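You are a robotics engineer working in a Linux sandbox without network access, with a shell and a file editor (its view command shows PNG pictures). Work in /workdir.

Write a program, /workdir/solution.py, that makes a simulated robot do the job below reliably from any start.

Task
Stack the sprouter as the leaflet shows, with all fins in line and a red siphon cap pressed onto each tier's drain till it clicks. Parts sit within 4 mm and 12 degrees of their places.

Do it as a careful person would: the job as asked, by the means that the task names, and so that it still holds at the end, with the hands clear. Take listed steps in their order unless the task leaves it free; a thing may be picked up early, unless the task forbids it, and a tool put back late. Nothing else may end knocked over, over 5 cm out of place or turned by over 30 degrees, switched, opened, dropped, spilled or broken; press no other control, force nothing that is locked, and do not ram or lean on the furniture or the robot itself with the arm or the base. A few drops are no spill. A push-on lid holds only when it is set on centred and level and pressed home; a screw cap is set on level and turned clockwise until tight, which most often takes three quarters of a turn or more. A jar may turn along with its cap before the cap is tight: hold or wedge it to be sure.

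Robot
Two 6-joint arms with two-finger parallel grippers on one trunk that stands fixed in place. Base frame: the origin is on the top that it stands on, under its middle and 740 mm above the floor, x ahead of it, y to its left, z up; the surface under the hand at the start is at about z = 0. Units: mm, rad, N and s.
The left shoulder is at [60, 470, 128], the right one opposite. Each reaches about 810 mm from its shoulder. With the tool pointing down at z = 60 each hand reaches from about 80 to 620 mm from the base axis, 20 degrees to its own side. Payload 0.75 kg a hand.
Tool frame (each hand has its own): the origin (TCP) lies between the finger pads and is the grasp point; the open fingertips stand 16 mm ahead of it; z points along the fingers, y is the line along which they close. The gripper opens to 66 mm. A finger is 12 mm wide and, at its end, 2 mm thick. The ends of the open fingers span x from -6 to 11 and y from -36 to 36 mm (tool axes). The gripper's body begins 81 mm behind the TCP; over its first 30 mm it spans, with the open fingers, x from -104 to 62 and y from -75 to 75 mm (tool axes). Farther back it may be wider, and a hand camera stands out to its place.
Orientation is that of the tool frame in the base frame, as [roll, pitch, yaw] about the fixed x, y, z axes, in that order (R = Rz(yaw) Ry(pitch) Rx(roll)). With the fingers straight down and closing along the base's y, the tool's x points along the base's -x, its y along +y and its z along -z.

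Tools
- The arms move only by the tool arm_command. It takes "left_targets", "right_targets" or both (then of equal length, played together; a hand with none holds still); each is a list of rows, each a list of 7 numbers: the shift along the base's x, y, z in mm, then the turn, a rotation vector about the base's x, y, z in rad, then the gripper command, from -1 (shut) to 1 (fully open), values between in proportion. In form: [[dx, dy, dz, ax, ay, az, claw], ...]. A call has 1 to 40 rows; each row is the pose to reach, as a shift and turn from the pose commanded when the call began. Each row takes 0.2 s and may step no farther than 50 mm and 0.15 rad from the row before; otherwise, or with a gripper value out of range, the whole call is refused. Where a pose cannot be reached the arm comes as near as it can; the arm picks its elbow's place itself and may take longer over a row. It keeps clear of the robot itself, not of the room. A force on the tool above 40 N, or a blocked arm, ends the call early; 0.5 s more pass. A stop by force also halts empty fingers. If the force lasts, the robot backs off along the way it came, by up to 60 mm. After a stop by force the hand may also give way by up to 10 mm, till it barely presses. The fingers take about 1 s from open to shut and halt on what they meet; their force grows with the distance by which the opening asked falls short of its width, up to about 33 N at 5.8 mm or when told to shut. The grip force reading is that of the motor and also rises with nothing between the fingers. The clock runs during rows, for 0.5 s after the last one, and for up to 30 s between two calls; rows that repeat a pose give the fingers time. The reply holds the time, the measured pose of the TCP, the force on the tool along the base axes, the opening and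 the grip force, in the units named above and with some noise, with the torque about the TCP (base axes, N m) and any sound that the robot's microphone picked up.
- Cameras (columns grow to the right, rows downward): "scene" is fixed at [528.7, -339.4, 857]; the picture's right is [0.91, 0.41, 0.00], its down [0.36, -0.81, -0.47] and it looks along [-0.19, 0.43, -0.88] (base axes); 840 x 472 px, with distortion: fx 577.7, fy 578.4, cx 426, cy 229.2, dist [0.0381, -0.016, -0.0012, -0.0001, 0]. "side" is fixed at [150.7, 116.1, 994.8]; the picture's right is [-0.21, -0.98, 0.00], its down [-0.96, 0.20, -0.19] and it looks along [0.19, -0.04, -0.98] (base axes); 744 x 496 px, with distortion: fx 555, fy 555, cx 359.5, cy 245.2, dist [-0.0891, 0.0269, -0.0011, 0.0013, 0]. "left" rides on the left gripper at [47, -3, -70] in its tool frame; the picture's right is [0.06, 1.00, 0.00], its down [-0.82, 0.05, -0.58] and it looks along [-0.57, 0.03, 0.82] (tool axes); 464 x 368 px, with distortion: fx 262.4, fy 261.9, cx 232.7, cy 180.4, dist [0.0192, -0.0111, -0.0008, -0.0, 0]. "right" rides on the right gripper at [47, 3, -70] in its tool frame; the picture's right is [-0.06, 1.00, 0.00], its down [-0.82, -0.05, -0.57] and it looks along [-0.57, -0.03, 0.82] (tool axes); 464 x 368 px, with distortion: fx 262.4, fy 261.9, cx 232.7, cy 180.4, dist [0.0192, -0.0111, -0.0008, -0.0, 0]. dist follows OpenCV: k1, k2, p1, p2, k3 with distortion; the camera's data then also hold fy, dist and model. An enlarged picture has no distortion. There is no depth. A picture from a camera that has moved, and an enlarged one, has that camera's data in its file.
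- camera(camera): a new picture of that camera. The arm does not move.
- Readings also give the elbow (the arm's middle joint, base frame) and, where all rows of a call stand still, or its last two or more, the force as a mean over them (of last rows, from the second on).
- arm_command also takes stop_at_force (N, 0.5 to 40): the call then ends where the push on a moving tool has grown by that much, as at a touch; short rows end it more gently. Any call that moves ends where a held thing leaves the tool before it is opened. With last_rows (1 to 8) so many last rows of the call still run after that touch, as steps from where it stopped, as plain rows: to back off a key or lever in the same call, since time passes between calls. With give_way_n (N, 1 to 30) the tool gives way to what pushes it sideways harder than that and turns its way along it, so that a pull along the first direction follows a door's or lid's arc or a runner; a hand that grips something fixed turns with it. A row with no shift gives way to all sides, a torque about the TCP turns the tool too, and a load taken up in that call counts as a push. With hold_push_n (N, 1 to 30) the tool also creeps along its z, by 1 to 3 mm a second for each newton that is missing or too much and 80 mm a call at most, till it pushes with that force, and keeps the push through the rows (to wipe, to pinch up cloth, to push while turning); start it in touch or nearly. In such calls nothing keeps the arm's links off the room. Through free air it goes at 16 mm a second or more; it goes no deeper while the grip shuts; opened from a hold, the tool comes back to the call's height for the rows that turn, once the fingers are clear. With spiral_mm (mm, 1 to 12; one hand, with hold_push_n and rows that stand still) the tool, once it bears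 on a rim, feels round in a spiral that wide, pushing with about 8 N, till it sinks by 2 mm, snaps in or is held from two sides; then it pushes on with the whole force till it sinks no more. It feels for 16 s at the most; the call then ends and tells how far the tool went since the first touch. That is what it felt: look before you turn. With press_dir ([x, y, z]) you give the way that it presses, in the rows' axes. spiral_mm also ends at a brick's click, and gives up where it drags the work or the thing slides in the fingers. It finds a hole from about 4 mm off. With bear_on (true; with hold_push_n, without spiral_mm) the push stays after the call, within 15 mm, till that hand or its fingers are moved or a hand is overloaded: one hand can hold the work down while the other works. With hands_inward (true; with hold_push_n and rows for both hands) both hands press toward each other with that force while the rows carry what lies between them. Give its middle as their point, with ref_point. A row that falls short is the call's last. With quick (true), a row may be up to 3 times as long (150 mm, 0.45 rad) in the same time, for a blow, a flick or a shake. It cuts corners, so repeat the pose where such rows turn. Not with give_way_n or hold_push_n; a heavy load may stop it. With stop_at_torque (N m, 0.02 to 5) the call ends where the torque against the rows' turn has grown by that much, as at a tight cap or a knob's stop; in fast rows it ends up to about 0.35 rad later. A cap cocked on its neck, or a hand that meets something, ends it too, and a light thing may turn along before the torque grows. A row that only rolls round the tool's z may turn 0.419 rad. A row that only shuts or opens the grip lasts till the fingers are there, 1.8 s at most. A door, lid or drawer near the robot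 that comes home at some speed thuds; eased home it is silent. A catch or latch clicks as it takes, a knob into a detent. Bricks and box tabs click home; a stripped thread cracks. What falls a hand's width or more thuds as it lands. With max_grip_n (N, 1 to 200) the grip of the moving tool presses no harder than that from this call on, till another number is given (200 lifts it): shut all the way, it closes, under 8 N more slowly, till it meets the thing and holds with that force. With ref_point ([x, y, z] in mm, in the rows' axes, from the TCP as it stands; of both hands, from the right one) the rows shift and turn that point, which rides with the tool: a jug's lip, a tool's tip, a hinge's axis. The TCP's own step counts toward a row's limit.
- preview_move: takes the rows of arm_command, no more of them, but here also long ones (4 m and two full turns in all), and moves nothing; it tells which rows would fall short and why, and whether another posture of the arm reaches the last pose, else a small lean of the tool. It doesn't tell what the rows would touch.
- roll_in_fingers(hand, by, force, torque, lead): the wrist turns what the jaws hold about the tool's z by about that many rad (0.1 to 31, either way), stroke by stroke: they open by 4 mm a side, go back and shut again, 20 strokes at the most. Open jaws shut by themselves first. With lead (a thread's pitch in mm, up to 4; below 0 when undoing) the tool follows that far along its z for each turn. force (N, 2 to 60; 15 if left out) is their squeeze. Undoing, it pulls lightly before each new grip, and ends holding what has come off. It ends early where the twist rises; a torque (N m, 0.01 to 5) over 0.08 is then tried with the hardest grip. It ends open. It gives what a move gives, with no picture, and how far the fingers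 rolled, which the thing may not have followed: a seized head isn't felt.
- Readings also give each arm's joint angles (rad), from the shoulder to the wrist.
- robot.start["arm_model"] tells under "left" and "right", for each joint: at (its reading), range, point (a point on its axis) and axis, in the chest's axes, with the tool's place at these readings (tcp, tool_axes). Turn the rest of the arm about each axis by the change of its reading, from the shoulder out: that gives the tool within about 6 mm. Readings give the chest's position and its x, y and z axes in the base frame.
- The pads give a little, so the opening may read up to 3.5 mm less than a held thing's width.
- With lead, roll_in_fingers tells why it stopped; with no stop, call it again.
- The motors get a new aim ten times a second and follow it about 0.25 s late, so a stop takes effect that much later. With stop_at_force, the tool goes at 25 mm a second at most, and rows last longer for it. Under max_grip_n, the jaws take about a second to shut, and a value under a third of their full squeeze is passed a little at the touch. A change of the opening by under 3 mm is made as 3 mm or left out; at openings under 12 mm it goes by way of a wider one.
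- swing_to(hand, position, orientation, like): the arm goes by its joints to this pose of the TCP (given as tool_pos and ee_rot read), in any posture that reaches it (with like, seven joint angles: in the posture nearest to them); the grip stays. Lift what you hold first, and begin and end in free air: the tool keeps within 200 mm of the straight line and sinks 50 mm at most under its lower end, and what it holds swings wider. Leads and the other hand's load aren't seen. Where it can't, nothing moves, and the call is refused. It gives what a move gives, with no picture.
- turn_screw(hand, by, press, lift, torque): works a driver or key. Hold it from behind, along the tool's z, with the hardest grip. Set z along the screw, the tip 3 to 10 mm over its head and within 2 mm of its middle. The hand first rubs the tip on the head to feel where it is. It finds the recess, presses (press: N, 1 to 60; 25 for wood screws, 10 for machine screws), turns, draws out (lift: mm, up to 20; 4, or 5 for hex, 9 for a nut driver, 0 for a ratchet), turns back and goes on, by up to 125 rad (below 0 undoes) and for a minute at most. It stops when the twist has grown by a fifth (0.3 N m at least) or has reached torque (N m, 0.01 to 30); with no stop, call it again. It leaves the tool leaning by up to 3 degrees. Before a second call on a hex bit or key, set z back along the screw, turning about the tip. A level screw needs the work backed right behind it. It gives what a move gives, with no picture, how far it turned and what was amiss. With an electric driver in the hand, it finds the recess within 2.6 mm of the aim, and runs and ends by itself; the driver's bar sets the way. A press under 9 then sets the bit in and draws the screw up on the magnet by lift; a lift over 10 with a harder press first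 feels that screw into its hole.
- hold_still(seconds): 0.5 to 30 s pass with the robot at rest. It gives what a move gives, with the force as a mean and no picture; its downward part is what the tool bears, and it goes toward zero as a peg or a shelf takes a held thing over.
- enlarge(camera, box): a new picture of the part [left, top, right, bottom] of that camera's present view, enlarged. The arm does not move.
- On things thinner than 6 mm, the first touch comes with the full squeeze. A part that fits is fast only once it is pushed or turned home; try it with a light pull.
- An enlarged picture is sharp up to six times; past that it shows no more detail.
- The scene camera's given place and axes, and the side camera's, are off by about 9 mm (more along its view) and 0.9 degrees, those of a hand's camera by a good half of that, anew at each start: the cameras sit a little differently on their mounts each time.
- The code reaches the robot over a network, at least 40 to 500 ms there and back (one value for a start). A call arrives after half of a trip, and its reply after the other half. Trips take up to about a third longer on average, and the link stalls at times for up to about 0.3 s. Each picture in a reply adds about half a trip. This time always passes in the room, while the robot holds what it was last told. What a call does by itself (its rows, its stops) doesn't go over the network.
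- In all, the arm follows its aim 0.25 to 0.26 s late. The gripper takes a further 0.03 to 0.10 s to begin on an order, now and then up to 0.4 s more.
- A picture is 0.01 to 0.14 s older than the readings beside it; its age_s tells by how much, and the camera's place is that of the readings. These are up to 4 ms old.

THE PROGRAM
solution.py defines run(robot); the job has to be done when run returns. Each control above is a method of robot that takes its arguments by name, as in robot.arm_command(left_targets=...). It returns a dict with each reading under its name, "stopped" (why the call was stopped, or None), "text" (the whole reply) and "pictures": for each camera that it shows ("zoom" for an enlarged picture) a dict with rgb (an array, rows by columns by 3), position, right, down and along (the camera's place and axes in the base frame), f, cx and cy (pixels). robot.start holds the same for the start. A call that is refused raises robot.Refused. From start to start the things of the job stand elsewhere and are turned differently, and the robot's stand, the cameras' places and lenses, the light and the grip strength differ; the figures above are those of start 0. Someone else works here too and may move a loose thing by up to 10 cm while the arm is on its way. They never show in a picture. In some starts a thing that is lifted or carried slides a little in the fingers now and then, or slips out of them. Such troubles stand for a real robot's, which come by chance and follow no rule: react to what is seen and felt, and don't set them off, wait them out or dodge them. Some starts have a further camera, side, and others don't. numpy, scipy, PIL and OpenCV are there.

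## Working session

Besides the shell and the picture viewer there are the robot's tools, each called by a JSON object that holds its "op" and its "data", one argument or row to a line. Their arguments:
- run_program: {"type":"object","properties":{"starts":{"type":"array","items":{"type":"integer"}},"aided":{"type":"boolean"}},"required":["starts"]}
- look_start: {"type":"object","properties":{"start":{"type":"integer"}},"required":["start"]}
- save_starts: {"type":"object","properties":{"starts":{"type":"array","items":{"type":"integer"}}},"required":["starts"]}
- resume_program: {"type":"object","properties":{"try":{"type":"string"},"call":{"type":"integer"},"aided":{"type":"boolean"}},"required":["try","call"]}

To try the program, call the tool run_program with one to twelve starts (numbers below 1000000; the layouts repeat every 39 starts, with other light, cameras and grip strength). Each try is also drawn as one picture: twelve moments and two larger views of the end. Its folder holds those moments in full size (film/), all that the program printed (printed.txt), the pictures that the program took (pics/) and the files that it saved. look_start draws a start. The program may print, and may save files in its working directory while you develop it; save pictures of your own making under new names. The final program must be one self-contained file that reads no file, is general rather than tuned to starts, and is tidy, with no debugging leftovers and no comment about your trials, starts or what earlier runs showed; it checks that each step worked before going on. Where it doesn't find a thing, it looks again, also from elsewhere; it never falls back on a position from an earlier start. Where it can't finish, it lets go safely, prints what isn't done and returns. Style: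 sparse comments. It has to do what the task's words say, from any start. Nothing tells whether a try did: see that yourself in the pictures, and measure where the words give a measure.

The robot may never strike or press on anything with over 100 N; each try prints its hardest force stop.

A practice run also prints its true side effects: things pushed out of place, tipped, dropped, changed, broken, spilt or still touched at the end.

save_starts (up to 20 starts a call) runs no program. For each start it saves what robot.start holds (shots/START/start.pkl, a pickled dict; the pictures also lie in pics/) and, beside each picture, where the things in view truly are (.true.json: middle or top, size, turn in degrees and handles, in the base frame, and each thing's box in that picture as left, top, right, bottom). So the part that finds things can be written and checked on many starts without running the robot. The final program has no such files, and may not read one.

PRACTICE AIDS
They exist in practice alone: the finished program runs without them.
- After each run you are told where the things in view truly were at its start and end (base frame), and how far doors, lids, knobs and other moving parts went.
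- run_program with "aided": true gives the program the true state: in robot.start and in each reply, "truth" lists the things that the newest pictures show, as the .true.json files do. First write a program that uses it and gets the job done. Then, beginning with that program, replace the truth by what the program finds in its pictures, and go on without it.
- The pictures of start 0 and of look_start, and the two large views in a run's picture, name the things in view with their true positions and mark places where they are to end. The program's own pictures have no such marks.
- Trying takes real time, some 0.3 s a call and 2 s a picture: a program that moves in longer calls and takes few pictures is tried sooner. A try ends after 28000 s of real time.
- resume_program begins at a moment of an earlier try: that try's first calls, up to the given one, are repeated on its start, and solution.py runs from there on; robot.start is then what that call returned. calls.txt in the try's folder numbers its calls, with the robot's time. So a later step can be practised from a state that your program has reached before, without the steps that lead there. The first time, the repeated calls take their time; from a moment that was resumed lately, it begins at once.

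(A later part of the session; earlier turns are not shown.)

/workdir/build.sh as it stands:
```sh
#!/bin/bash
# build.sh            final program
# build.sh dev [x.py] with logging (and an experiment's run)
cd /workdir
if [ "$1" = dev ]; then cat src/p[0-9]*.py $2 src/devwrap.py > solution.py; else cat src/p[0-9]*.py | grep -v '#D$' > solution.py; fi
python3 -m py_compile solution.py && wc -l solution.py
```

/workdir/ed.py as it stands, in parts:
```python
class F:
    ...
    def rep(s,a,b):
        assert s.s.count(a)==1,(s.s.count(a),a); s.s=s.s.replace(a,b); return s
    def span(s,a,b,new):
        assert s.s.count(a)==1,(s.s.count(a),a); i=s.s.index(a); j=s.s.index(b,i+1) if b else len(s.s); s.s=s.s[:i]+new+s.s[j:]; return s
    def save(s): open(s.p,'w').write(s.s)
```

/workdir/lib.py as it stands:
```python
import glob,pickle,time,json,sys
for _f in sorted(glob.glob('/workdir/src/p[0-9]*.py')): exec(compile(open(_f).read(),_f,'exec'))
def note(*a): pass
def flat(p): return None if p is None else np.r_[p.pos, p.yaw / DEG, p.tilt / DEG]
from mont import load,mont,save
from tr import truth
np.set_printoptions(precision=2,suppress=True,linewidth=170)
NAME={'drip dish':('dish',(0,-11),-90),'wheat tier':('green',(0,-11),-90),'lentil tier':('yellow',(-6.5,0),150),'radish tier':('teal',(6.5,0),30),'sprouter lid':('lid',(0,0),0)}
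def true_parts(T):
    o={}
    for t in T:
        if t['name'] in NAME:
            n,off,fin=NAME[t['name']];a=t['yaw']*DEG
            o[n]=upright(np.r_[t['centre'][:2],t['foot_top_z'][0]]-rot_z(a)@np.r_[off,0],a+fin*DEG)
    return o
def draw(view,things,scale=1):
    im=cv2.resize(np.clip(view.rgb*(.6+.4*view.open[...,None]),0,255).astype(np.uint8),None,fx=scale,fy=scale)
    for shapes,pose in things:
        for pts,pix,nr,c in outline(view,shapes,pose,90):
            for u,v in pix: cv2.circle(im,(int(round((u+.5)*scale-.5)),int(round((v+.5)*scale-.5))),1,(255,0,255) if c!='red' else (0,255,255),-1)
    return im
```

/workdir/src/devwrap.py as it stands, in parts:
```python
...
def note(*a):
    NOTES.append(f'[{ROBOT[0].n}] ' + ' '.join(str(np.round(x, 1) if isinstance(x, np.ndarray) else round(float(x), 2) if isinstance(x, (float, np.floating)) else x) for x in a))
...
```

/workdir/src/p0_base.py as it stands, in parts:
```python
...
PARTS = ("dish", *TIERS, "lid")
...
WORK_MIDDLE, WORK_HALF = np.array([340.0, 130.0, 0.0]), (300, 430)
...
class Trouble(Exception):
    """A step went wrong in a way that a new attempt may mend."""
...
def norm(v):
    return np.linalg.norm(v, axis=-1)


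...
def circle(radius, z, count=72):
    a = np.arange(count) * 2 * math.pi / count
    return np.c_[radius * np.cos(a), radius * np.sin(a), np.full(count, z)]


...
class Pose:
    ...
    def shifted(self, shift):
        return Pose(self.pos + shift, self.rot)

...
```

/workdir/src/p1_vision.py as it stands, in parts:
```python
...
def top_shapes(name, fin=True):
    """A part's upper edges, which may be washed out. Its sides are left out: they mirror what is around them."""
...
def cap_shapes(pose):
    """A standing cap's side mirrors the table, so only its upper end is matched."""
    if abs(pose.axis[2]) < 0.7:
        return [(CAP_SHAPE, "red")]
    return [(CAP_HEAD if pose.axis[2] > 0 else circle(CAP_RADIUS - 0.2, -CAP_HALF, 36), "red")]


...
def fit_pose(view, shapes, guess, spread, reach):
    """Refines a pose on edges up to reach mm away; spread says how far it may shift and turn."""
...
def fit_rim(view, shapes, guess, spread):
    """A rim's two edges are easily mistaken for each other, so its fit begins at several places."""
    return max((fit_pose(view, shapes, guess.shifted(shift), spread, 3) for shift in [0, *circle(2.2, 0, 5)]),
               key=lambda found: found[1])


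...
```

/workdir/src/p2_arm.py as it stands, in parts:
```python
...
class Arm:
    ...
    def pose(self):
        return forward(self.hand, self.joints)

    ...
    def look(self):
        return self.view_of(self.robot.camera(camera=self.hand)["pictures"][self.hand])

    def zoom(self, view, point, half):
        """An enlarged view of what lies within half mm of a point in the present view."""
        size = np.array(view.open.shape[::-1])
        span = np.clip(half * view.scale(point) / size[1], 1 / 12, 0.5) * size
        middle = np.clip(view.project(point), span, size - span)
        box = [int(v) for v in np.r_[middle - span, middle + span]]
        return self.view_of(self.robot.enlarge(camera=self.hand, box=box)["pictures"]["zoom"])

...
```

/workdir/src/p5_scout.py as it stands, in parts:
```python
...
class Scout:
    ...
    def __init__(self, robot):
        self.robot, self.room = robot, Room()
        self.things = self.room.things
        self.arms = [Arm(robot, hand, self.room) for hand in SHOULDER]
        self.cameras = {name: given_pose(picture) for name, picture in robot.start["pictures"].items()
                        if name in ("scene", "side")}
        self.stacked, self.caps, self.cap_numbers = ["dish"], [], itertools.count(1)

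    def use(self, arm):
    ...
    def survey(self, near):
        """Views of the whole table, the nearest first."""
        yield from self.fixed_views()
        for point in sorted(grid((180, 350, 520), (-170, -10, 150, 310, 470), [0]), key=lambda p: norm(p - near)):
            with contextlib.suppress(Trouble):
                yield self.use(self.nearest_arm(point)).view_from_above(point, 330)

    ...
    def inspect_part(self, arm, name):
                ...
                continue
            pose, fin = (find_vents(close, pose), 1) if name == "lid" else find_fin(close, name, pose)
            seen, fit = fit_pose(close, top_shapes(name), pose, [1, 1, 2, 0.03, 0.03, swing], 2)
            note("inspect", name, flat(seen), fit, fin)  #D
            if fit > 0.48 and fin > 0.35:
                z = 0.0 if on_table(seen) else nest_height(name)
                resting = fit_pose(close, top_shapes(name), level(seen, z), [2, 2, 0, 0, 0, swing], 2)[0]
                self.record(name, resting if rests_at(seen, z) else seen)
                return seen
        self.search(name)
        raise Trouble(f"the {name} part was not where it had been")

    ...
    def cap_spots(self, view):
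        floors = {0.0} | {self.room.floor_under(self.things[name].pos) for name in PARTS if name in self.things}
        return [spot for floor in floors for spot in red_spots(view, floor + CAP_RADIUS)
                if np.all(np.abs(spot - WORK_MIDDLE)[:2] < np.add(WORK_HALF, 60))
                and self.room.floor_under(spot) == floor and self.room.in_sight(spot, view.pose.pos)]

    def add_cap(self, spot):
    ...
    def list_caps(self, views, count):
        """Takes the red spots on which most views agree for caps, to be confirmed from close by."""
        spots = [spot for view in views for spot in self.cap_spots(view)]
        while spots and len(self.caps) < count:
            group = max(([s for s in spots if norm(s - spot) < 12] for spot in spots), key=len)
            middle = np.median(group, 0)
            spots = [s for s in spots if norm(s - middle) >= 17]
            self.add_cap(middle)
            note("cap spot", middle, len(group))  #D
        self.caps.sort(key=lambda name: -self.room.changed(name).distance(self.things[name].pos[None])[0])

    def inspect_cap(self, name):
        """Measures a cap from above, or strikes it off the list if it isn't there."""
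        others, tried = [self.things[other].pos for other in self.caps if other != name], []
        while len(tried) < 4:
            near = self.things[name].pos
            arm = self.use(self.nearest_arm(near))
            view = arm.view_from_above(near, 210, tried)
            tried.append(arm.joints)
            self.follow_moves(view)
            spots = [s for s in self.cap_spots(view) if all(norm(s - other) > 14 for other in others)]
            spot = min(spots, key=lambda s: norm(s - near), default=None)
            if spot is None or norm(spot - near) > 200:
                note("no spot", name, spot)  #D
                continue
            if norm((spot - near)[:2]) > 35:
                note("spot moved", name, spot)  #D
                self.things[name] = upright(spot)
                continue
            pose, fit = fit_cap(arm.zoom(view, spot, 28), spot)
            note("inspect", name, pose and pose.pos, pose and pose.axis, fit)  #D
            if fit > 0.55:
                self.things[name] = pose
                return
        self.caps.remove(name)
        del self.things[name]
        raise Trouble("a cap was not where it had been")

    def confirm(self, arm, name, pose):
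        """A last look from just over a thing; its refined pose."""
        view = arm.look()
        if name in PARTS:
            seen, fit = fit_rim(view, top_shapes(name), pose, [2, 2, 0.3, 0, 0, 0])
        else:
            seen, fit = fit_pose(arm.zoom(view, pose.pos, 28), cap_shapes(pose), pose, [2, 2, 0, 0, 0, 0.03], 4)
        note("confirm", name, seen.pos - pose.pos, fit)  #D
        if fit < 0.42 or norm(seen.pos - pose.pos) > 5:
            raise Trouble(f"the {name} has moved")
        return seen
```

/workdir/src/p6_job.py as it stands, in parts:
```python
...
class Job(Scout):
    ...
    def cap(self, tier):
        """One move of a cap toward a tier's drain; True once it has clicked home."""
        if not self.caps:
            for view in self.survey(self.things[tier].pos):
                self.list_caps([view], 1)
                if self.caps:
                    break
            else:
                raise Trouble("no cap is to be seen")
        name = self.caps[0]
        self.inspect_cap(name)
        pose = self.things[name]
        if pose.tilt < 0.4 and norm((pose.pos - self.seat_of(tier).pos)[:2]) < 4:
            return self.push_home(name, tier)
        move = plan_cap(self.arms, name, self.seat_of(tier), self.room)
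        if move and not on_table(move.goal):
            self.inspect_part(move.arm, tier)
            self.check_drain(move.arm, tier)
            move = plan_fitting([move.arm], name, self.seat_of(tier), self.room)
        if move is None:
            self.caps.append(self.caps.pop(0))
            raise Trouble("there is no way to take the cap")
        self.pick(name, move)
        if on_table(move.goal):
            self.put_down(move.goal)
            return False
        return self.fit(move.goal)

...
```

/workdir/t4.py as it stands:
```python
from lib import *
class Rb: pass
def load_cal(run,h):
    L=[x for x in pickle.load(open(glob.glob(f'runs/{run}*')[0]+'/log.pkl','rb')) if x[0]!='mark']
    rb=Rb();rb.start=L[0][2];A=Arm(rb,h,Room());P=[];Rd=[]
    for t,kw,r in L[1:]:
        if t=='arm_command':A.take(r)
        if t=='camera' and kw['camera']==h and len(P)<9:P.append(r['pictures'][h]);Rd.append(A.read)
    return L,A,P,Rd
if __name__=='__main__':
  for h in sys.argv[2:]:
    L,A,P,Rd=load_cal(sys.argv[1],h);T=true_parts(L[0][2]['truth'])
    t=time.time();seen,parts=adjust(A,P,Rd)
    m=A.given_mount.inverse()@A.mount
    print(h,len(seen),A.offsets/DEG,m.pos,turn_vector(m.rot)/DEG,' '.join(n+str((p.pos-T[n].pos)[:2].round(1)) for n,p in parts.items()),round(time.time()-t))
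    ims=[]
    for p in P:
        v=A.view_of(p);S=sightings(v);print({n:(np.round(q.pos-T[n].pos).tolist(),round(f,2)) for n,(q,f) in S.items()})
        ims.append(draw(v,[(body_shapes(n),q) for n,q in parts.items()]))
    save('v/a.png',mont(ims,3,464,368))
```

```bash
cd /workdir; grep -E "calibrated|tied|confirm|Trying" runs/022_start61/notes.txt | head -30; python3 t4.py 022_start61 right left | cut -c1-260; for r in runs/02[0-2]*; do echo $r $(grep tied $r/notes.txt); done
```

```text
[26] calibrated right 9 [ 2.3  0.6 -0.4 -1.7 -0.2  4.7] ['green', 'lid', 'dish', 'yellow', 'teal']
[48] calibrated left 9 [ 2.3 -0.5  0.1 -6.5  0.5 -5.2] ['teal', 'dish', 'yellow', 'green', 'lid']
[48] tied [-1.8  0.1] [-1.1  4.2 -1.6  1.5  1.7  3.   0.5 -0.5  0.1 11.2]
[67] confirm green [ 1.  -5.1 -0.7] 0.87
[67] Trying again: the green has moved.
[82] confirm green [ 0.9 -4.7 -0.6] 0.81
[136] confirm cap 1 [ 0.2 -0.  -0. ] 0.64
[176] confirm cap 1 [ 0.1  0.4 -0. ] 0.81
[220] confirm cap 1 [ 0.2 -6.3 -0. ] 0.97
[220] Trying again: the cap 1 has moved.
[234] confirm cap 1 [ 0.4 -0.2 -0. ] 0.97
[306] confirm yellow [0.3 0.3 0.3] 0.91
[355] confirm cap 3 [-0.6 -1.2  0. ] 0.72
[393] confirm cap 3 [ 0.9 -0.4 -0. ] 0.85
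[443] confirm cap 3 [1.1 0.3 0. ] 0.94
[509] confirm teal [ 0.7 -1.   0.1] 0.98
[559] confirm cap 2 [ 0.5  0.1 -0. ] 0.56
[595] confirm cap 2 [-0.5  0.  -0. ] 0.62
[642] confirm cap 2 [ 0.1 -5.6 -0. ] 0.94
[642] Trying again: the cap 2 has moved.
[655] confirm cap 2 [ 0.2  0.1 -0. ] 0.97
[710] confirm teal [ 0.2 -0.9 -0.3] 0.98
[746] confirm lid [-0.   0.3  0.5] 0.91
right 9 [ 2.28  0.62 -0.43 -1.69 -0.22  4.73] [2.06 2.76 0.29] [ 0.04 -0.53  0.8 ] green[-8.6  3.8] lid[-13.4  10.3] dish[-16.5   5.9] yellow[-19.4   9.8] teal[-25.8  10.7] 11
{'green': ([-9.0, 4.0, 1.0], np.float64(0.93))}
{'green': ([-10.0, 4.0, -3.0], np.float64(0.94)), 'lid': ([-13.0, 10.0, -1.0], np.float64(1.0))}
{'dish': ([-17.0, 4.0, 2.0], np.float64(0.92)), 'green': ([-9.0, 4.0, -0.0], np.float64(0.95)), 'yellow': ([-19.0, 10.0, 0.0], np.float64(0.8)), 'teal': ([-26.0, 10.0, 0.0], np.float64(0.78))}
{'dish': ([-17.0, 6.0, 1.0], np.float64(0.94)), 'yellow': ([-18.0, 14.0, -3.0], np.float64(0.88)), 'lid': ([-13.0, 11.0, -0.0], np.float64(0.78))}
{'dish': ([-17.0, 5.0, 1.0], np.float64(0.95)), 'yellow': ([-20.0, 9.0, 1.0], np.float64(0.82)), 'lid': ([-13.0, 11.0, 0.0], np.float64(1.0))}
{'dish': ([-18.0, 4.0, 1.0], np.float64(0.99)), 'green': ([-9.0, 4.0, 0.0], np.float64(0.98)), 'yellow': ([-20.0, 9.0, 0.0], np.float64(0.73)), 'lid': ([-15.0, 9.0, 1.0], np.float64(1.0))}
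{'green': ([-10.0, 4.0, -2.0], np.float64(0.84)), 'lid': ([-13.0, 10.0, -0.0], np.float64(1.0))}
{'green': ([-8.0, 4.0, 0.0], np.float64(1.0)), 'lid': ([-14.0, 11.0, 0.0], np.float64(0.56))}
{'dish': ([-17.0, 5.0, 1.0], np.float64(0.55)), 'green': ([-8.0, 2.0, -7.0], np.float64(0.77)), 'lid': ([-14.0, 11.0, 1.0], np.float64(0.87))}
left 9 [ 2.31 -0.45  0.13 -6.5   0.47 -5.23] [-4.36 -5.14  2.32] [ 0.07 -0.38 -0.34] teal[-1.2 -5.5] dish[ 0.3 -5. ] yellow[ 0.4 -3.7] green[ 3.4 -5.8] lid[ 2.4 -4.4] 12
{'teal': ([-1.0, -5.0, 0.0], np.float64(0.98))}
{'dish': ([1.0, -5.0, 0.0], np.float64(0.9)), 'yellow': ([0.0, -2.0, 3.0], np.float64(0.99)), 'teal': ([-0.0, -6.0, 1.0], np.float64(0.89))}
{'dish': ([0.0, -5.0, 1.0], np.float64(0.98)), 'green': ([3.0, -6.0, -1.0], np.float64(0.99)), 'yellow': ([-2.0, -5.0, 3.0], np.float64(0.81)), 'lid': ([3.0, -4.0, -0.0], np.float64(1.0))}
{'dish': ([-0.0, -5.0, 0.0], np.float64(0.95)), 'green': ([5.0, -7.0, -4.0], np.float64(0.83)), 'lid': ([2.0, -4.0, 0.0], np.float64(0.97))}
{'dish': ([0.0, -5.0, 0.0], np.float64(0.99)), 'green': ([2.0, -8.0, -4.0], np.float64(0.85)), 'yellow': ([0.0, -3.0, 2.0], np.float64(0.96)), 'lid': ([2.0, -6.0, -0.0], np.float64(1.0))}
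{'dish': ([1.0, -5.0, -0.0], np.float64(0.94)), 'green': ([3.0, -7.0, -7.0], np.float64(0.85))}
{'dish': ([0.0, -4.0, 0.0], np.float64(0.78)), 'green': ([0.0, -9.0, -5.0], np.float64(0.91)), 'yellow': ([1.0, -2.0, -2.0], np.float64(0.74)), 'teal': ([-5.0, -6.0, -2.0], np.float64(0.74)), 'lid': ([2.0, -4.0, 1.0], np.float64(0.93))}
{'dish': ([0.0, -4.0, 1.0], np.float64(0.84)), 'green': ([2.0, -12.0, -7.0], np.float64(0.86)), 'yellow': ([0.0, -3.0, -0.0], np.float64(0.8)), 'teal': ([-2.0, -9.0, -7.0], np.float64(0.81))}
{'dish': ([0.0, -5.0, -0.0], np.float64(0.81)), 'green': ([4.0, -8.0, -6.0], np.float64(0.83))}
runs/020_start12 [50] tied [-0.3 -0.4] [ 0.5 1.4 -1.3 1.3 -0.6 -0.3 1.7 0.1]
runs/020_start17 [50] tied [-0.1 0.3] [ 0.2 -0.2 1.1 -0.5 -0.8 0.3 0.1 -0.9 -0.4 0.1]
runs/020_start20 [47] tied [0.5 0.8] [ 0.1 0.9 -1. -0.5 0.9 2. 0.1 0.2]
runs/020_start21 [49] tied [-0.2 0.1] [ 0. -0.4 0.4 0.1 -0.1 -0.3 -0.4 -0.3 0. 0.3]
runs/021_start13 [50] tied [-0.4 -0. ] [ 0.3 0.3 -0.4 0.5 0.2 0.2 -0.2 -0.5]
runs/021_start16 [49] tied [0.6 0.3] [ 0.2 1.2 -0.8 1.2 0.9 2.1 -0.6 0.3 0.5 -0.5]
runs/021_start17 [50] tied [0.2 0.4] [ 0.2 -0.6 1.2 -0.6 -0.1 -1.3 -0. 0.7 -1. -0.3]
runs/021_start6 [51] tied [0.3 0.6] [ 0.3 -0.3 -0. 0.4 -0. -0.1 0.2 0.2 -0.3 -0.7]
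runs/021_start7 [50] tied [0.2 0.3] [ 0.2 2.5 -2.4 2.4 -1.1 -0.1 3.4 6. 1.3 0.5]
runs/021_start9 [51] tied [ 0.2 -0.1] [ 0.6 0.8 -1. 1.1 -0.4 0.1 0.5 -1. 0.1 1.1]
runs/022_start58 [49] tied [ 0.5 -0.1] [ 0.3 0.2 -0.5 -1.7 0.1 -0.8 1.3 1.1 -0.9 2.5]
runs/022_start61 [48] tied [-1.8 0.1] [-1.1 4.2 -1.6 1.5 1.7 3. 0.5 -0.5 0.1 11.2]
runs/022_start62 [51] tied [ 0.1 -0.3] [ 0.4 -1.1 1. -0.9 -0.4 0.2 -0.1 -0.6 -3.3 2.4]
runs/022_start63 [49] tied [ 0.5 -0. ] [-0.1 -0.1 -0.4 -0.7 0.3 -0.4 0.2 0.8 -0. 0.4]
runs/022_start64 [48] tied [-0.3 -0.5] [-0. 0.4 -1. 0.1 0.2 -0.4 0.1 0.1 0.4 1.5]
runs/022_start65 [48] tied [-0.6 0. ] [ 0.1 -0.9 1.1 -0.4 0.3 0.6 -1.4 -0.5 -0.5 -1.5]
runs/022_start68 [48] tied [-0.5 0.4] [ 0.1 -0.7 1.1 -1. 0.5 0.4 -1.3 -1.2 -3.8 2.5]
runs/022_start69 [50] tied [-0.2 -0.1] [ 0.3 -0.6 0.2 -0.8 0.8 0. -1.3 -0.3 -0.4 -0.1]
runs/022_start71 [49] tied [-0.4 -0.6] [ 0. 0.1 -0.2 0.3 -0.2 0.1 -0.2 -0.3 0.5 -0.1]
runs/022_start72 [50] tied [0.1 0.1] [-0. -2.8 2.7 -2.6 1. 0.4 -1.1 -0.7 -3.4 -2.2]
```

```bash
cd /workdir; ls runs/022_start58; for r in 020_start20 020_start21 022_start58; do echo == $r; awk '/inspect lid/{f=1} f' runs/$r/notes.txt | cut -c1-190 | head -24; done
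```

```text
calls.txt
film
film.png
log.pkl
notes.txt
pics
printed.txt
solution.py
== 020_start20
[667] inspect lid [483.7 -19.9  -1.8 -12.2   0.2] 0.9 1
[670] inspect teal [ 253.2  110.7  101.6 -175.5    0.3] 0.72 0.99
[670] plan lid left 3.92 [481.1 -16.9  32.8 122.8 152. ] [253.4 111.1 138.  -39.7   0. ]
[676] confirm lid [ 0.8 -0.3 -2.3] 0.79
[684] gripped lid 22.4 [-0.4 -0.7 -0.5 -0.4  0.3 -0.1]
[687]    spy lid [482.8 -21.   64. ] true [481.0, -19.0, 84.0] -101.0 tilt 0 [66.0, 101.0] gap 22.4
[691]    spy lid [258.  110.  188.7] true [254.0, 111.0, 207.0] -129.0 tilt 1 [188.0, 227.0] gap 22.4
[706] lowered lid -1.25 [ 0.2 -0.2 -1.2 -0.1 -0.1 -0. ]
[711] inspect lid [257.9 110.  136.5 -39.7   0.2] 0.96 1
[711] placed lid [ 4.2  2.1 -1.5  0.   0.2]
[713]    spy lid [257.7 110.8 138. ] true [254.0, 112.0, 155.0] -129.0 tilt 0 [138.0, 172.0] gap 65.6
[716] plumb lid [  3.5   2.2 138. ] 0.92 0.94
[719] plumb lid [  1.6   0.7 138. ] 0.87 0.87
[722] plumb lid [  1.3  -1.3 138. ] 0.89 0.64
[726] plumb lid [  6.6   2.5 138. ] 0.7 0.81
[729] plumb lid [  6.7   0.8 138. ] 0.54 0.89
[731]    spy lid [257.7 110.8 138. ] true [254.0, 112.0, 155.0] -129.0 tilt 0 [138.0, 172.0] gap 65.6
[731] plan lid left 0.77 [260.3 108.6 170.7 140.3 180. ] None
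[735] confirm lid [ 0.1 -0.8 -1.8] 0.89
[745] gripped lid 22.4 [ 0.6  0.1  0.7 -0.1 -0.1  0.3]
[750] inspect lid [256.3 108.6 136.2 -39.6   0.4] 0.9 1
[753] plumb lid [  0.1  -0.1 138. ] 0.83 0.82
[756] plumb lid [  2.5   0.6 138. ] 0.92 0.96
[759] plumb lid [  4.1  -0.6 138. ] 0.84 1.0
== 020_start21
[641] inspect lid [484.6 -75.3   0.5   6.5   0.2] 0.91 1
[644] inspect teal [ 286.4   48.8  103.  -177.7    0.3] 0.84 0.96
[644] plan lid right 3.48 [481.9 -74.7  32.8 171.5 152. ] [286.6  48.7 138.   46.5   0. ]
[648] confirm lid [ 0.9  0.  -0.8] 0.88
[651] gripped lid 22.3 [ 0.2 -0.5 -0.6 -0.  -0.  -0.2]
[654]    spy lid [486.3 -74.5  64.7] true [484.0, -72.0, 83.0] -84.0 tilt 0 [65.0, 101.0] gap 22.3
[657]    spy lid [286.1  51.  176.2] true [283.0, 52.0, 194.0] -44.0 tilt 1 [176.0, 212.0] gap 22.3
[667] lowered lid -0.63 [-0.8 -0.3 -0.6 -0.1 -0.1 -0.2]
[672] inspect lid [285.2  45.7 138.   45.4   0.3] 0.89 1
[672] placed lid [-3.1 -1.   0.  -1.1  0.3]
[674]    spy lid [285.2  45.7 138. ] true [283.0, 48.0, 155.0] -44.0 tilt 0 [138.0, 172.0] gap 66.0
[677] plumb lid [ -0.5  -0.8 138. ] 0.76 0.9
[680] plumb lid [ -1.1  -0.5 138. ] 0.82 0.88
[684] plumb lid [  1.7  -1.3 138. ] 0.77 0.98
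[687] plumb lid [  0.8  -2.5 138. ] 0.62 1.0
[690] plumb lid [ -0.9  -1.7 138. ] 0.59 0.86
[692]    spy lid [285.2  45.7 138. ] true [283.0, 48.0, 155.0] -44.0 tilt 0 [138.0, 172.0] gap 66.0
[692] The sprouter is stacked and all three caps are on.
[695] calls 695
== 022_start58
[661] inspect lid [451.8 -12.7  -0.6  -2.7   0.3] 0.94 1
[664] inspect teal [275.8 110.4 102.  168.9   0.5] 0.91 0.5
[664] plan lid left 2.93 [451.5 -12.3  33.1 132.3 165. ] [275.7 110.6 138.  -10.9   0. ]
[670] confirm lid [-0.5 -0.1 -0.2] 0.91
[685] gripped lid 22.6 [-2.4  0.8 -2.6  0.2  0.5 -0.1]
[688]    spy lid [451.8 -16.6  75.4] true [449.0, -18.0, 93.0] -93.0 tilt 0 [75.0, 110.0] gap 22.6
[692]    spy lid [276.6 108.5 183.3] true [275.0, 108.0, 201.0] -101.0 tilt 0 [183.0, 218.0] gap 22.6
[705] lowered lid -0.31 [-0.  -0.4 -0.3 -0.3 -0.2  0.1]
[710] inspect lid [278.7 113.8 137.6 -10.6   0.4] 0.9 1
[710] placed lid [ 2.4  3.7 -0.4  0.3  0.4]
[712]    spy lid [278.5 113.9 138. ] true [277.0, 112.0, 155.0] -101.0 tilt 0 [138.0, 172.0] gap 65.6
[715] plumb lid [  1.4   3.6 138. ] 0.9 0.71
[718] plumb lid [  1.    3.1 138. ] 0.93 0.87
[720]    spy lid [278.5 113.9 138. ] true [277.0, 112.0, 155.0] -101.0 tilt 0 [138.0, 172.0] gap 65.6
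[720] plan lid left 0.47 [281.8 113.3 170.7 169.4 180. ] None
[727] confirm lid [-0.3 -0.2 -0.5] 0.99
[738] gripped lid 22.6 [ 0.3 -0.5  0.4 -0.2 -0.1  0. ]
[743] inspect lid [278.4 109.9 137.3 -10.6   0.7] 0.86 1
[746] plumb lid [  0.4  -0.7 138. ] 0.92 0.9
[749] plumb lid [  0.8  -0.2 138. ] 0.89 0.81
[751]    spy lid [278. 110. 138.] true [277.0, 108.0, 155.0] -101.0 tilt 0 [138.0, 172.0] gap 65.6
[751] The sprouter is stacked and all three caps are on.
[754] calls 754
```

```bash
cd /workdir; cp -r src src_bak_ctx5; python3 - <<'E'
from ed import F
F('p5_scout.py').rep('''        self.stacked, self.caps, self.cap_numbers = ["dish"], [], itertools.count(1)
''','''        self.stacked, self.caps, self.decoys, self.cap_numbers = ["dish"], [], [], itertools.count(1)
''').rep('''                if np.all(np.abs(spot - WORK_MIDDLE)[:2] < np.add(WORK_HALF, 60))
''','''                if np.all(np.abs(spot - WORK_MIDDLE)[:2] < np.add(WORK_HALF, 60))
                and all(norm((spot - decoy)[:2]) > 15 for decoy in self.decoys)
''').rep('''        others, tried = [self.things[other].pos for other in self.caps if other != name], []
''','''        others, tried, unlike = [self.things[other].pos for other in self.caps if other != name], [], []
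''').rep('''                self.things[name] = pose
                return
        self.caps.remove(name)
''','''                self.things[name] = pose
                return
            unlike.append(spot)
        self.decoys += unlike + [self.things[name].pos]
        self.caps.remove(name)
''').rep('''    def inspect_cap(self, name):
''','''    def search_cap(self, near):
        """Red things that were no caps are passed over, until there is nothing else."""
        for view in self.survey(near):
            self.list_caps([view], 1)
            if self.caps:
                return
        self.decoys.clear()
        raise Trouble("no cap is to be seen")

    def inspect_cap(self, name):
''').span('''        view = arm.look()
        if name in PARTS:
            seen, fit = fit_rim''','''        return seen''','''        view, seen, fit = arm.look() if name in PARTS else arm.zoom(arm.look(), pose.pos, 30), pose, 0.0
        for guess in (pose.shifted(shift) for shift in [0, *circle(6.5, 0, 6)]):
            if name in PARTS:
                found = fit_rim(view, top_shapes(name), guess, [2, 2, 0.3, 0, 0, 0])
            else:
                found = fit_pose(view, cap_shapes(pose), guess, [2, 2, 0, 0, 0, 0.03], 4)
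            seen, fit = max((seen, fit), found, key=lambda hit: hit[1])
            if fit > 0.65:
                break
        note("confirm", name, seen.pos - pose.pos, fit)  #D
        if fit < 0.42 or norm(seen.pos - pose.pos) > (12 if fit > 0.65 else 5):
            raise Trouble(f"the {name} has moved")
''').save()
F('p6_job.py').span('''            for view in self.survey(self.things[tier].pos):''','''        name = self.caps[0]''','''            self.search_cap(self.things[tier].pos)
''').save()
E
cat ed.py; tail -22 src/p5_scout.py; grep -n -A8 "def cap" src/p6_job.py
```

```text
class F:
    def __init__(s,p): s.p='/workdir/src/'+p; s.s=open(s.p).read()
    def rep(s,a,b):
        assert s.s.count(a)==1,(s.s.count(a),a); s.s=s.s.replace(a,b); return s
    def span(s,a,b,new):
        assert s.s.count(a)==1,(s.s.count(a),a); i=s.s.index(a); j=s.s.index(b,i+1) if b else len(s.s); s.s=s.s[:i]+new+s.s[j:]; return s
    def save(s): open(s.p,'w').write(s.s)
                return
            unlike.append(spot)
        self.decoys += unlike + [self.things[name].pos]
        self.caps.remove(name)
        del self.things[name]
        raise Trouble("a cap was not where it had been")

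    def confirm(self, arm, name, pose):
        """A last look from just over a thing; its refined pose."""
        view, seen, fit = arm.look() if name in PARTS else arm.zoom(arm.look(), pose.pos, 30), pose, 0.0
        for guess in (pose.shifted(shift) for shift in [0, *circle(6.5, 0, 6)]):
            if name in PARTS:
                found = fit_rim(view, top_shapes(name), guess, [2, 2, 0.3, 0, 0, 0])
            else:
                found = fit_pose(view, cap_shapes(pose), guess, [2, 2, 0, 0, 0, 0.03], 4)
            seen, fit = max((seen, fit), found, key=lambda hit: hit[1])
            if fit > 0.65:
                break
        note("confirm", name, seen.pos - pose.pos, fit)  #D
        if fit < 0.42 or norm(seen.pos - pose.pos) > (12 if fit > 0.65 else 5):
            raise Trouble(f"the {name} has moved")
        return seen
181:    def cap(self, tier):
182-        """One move of a cap toward a tier's drain; True once it has clicked home."""
183-        if not self.caps:
184-            self.search_cap(self.things[tier].pos)
185-        name = self.caps[0]
186-        self.inspect_cap(name)
187-        pose = self.things[name]
188-        if pose.tilt < 0.4 and norm((pose.pos - self.seat_of(tier).pos)[:2]) < 4:
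189-            return self.push_home(name, tier)
```

```bash
cd /workdir; python3 - <<'E'
from ed import F
F('p5_scout.py').rep('''                and all(norm((spot - decoy)[:2]) > 15 for decoy in self.decoys)
''','').rep('''        spots = [spot for view in views for spot in self.cap_spots(view)]
''','''        spots = [spot for view in views for spot in self.cap_spots(view)
                 if all(norm((spot - decoy)[:2]) > 15 for decoy in self.decoys)]
''').save()
E
./build.sh dev
```

```text
1883 solution.py
```

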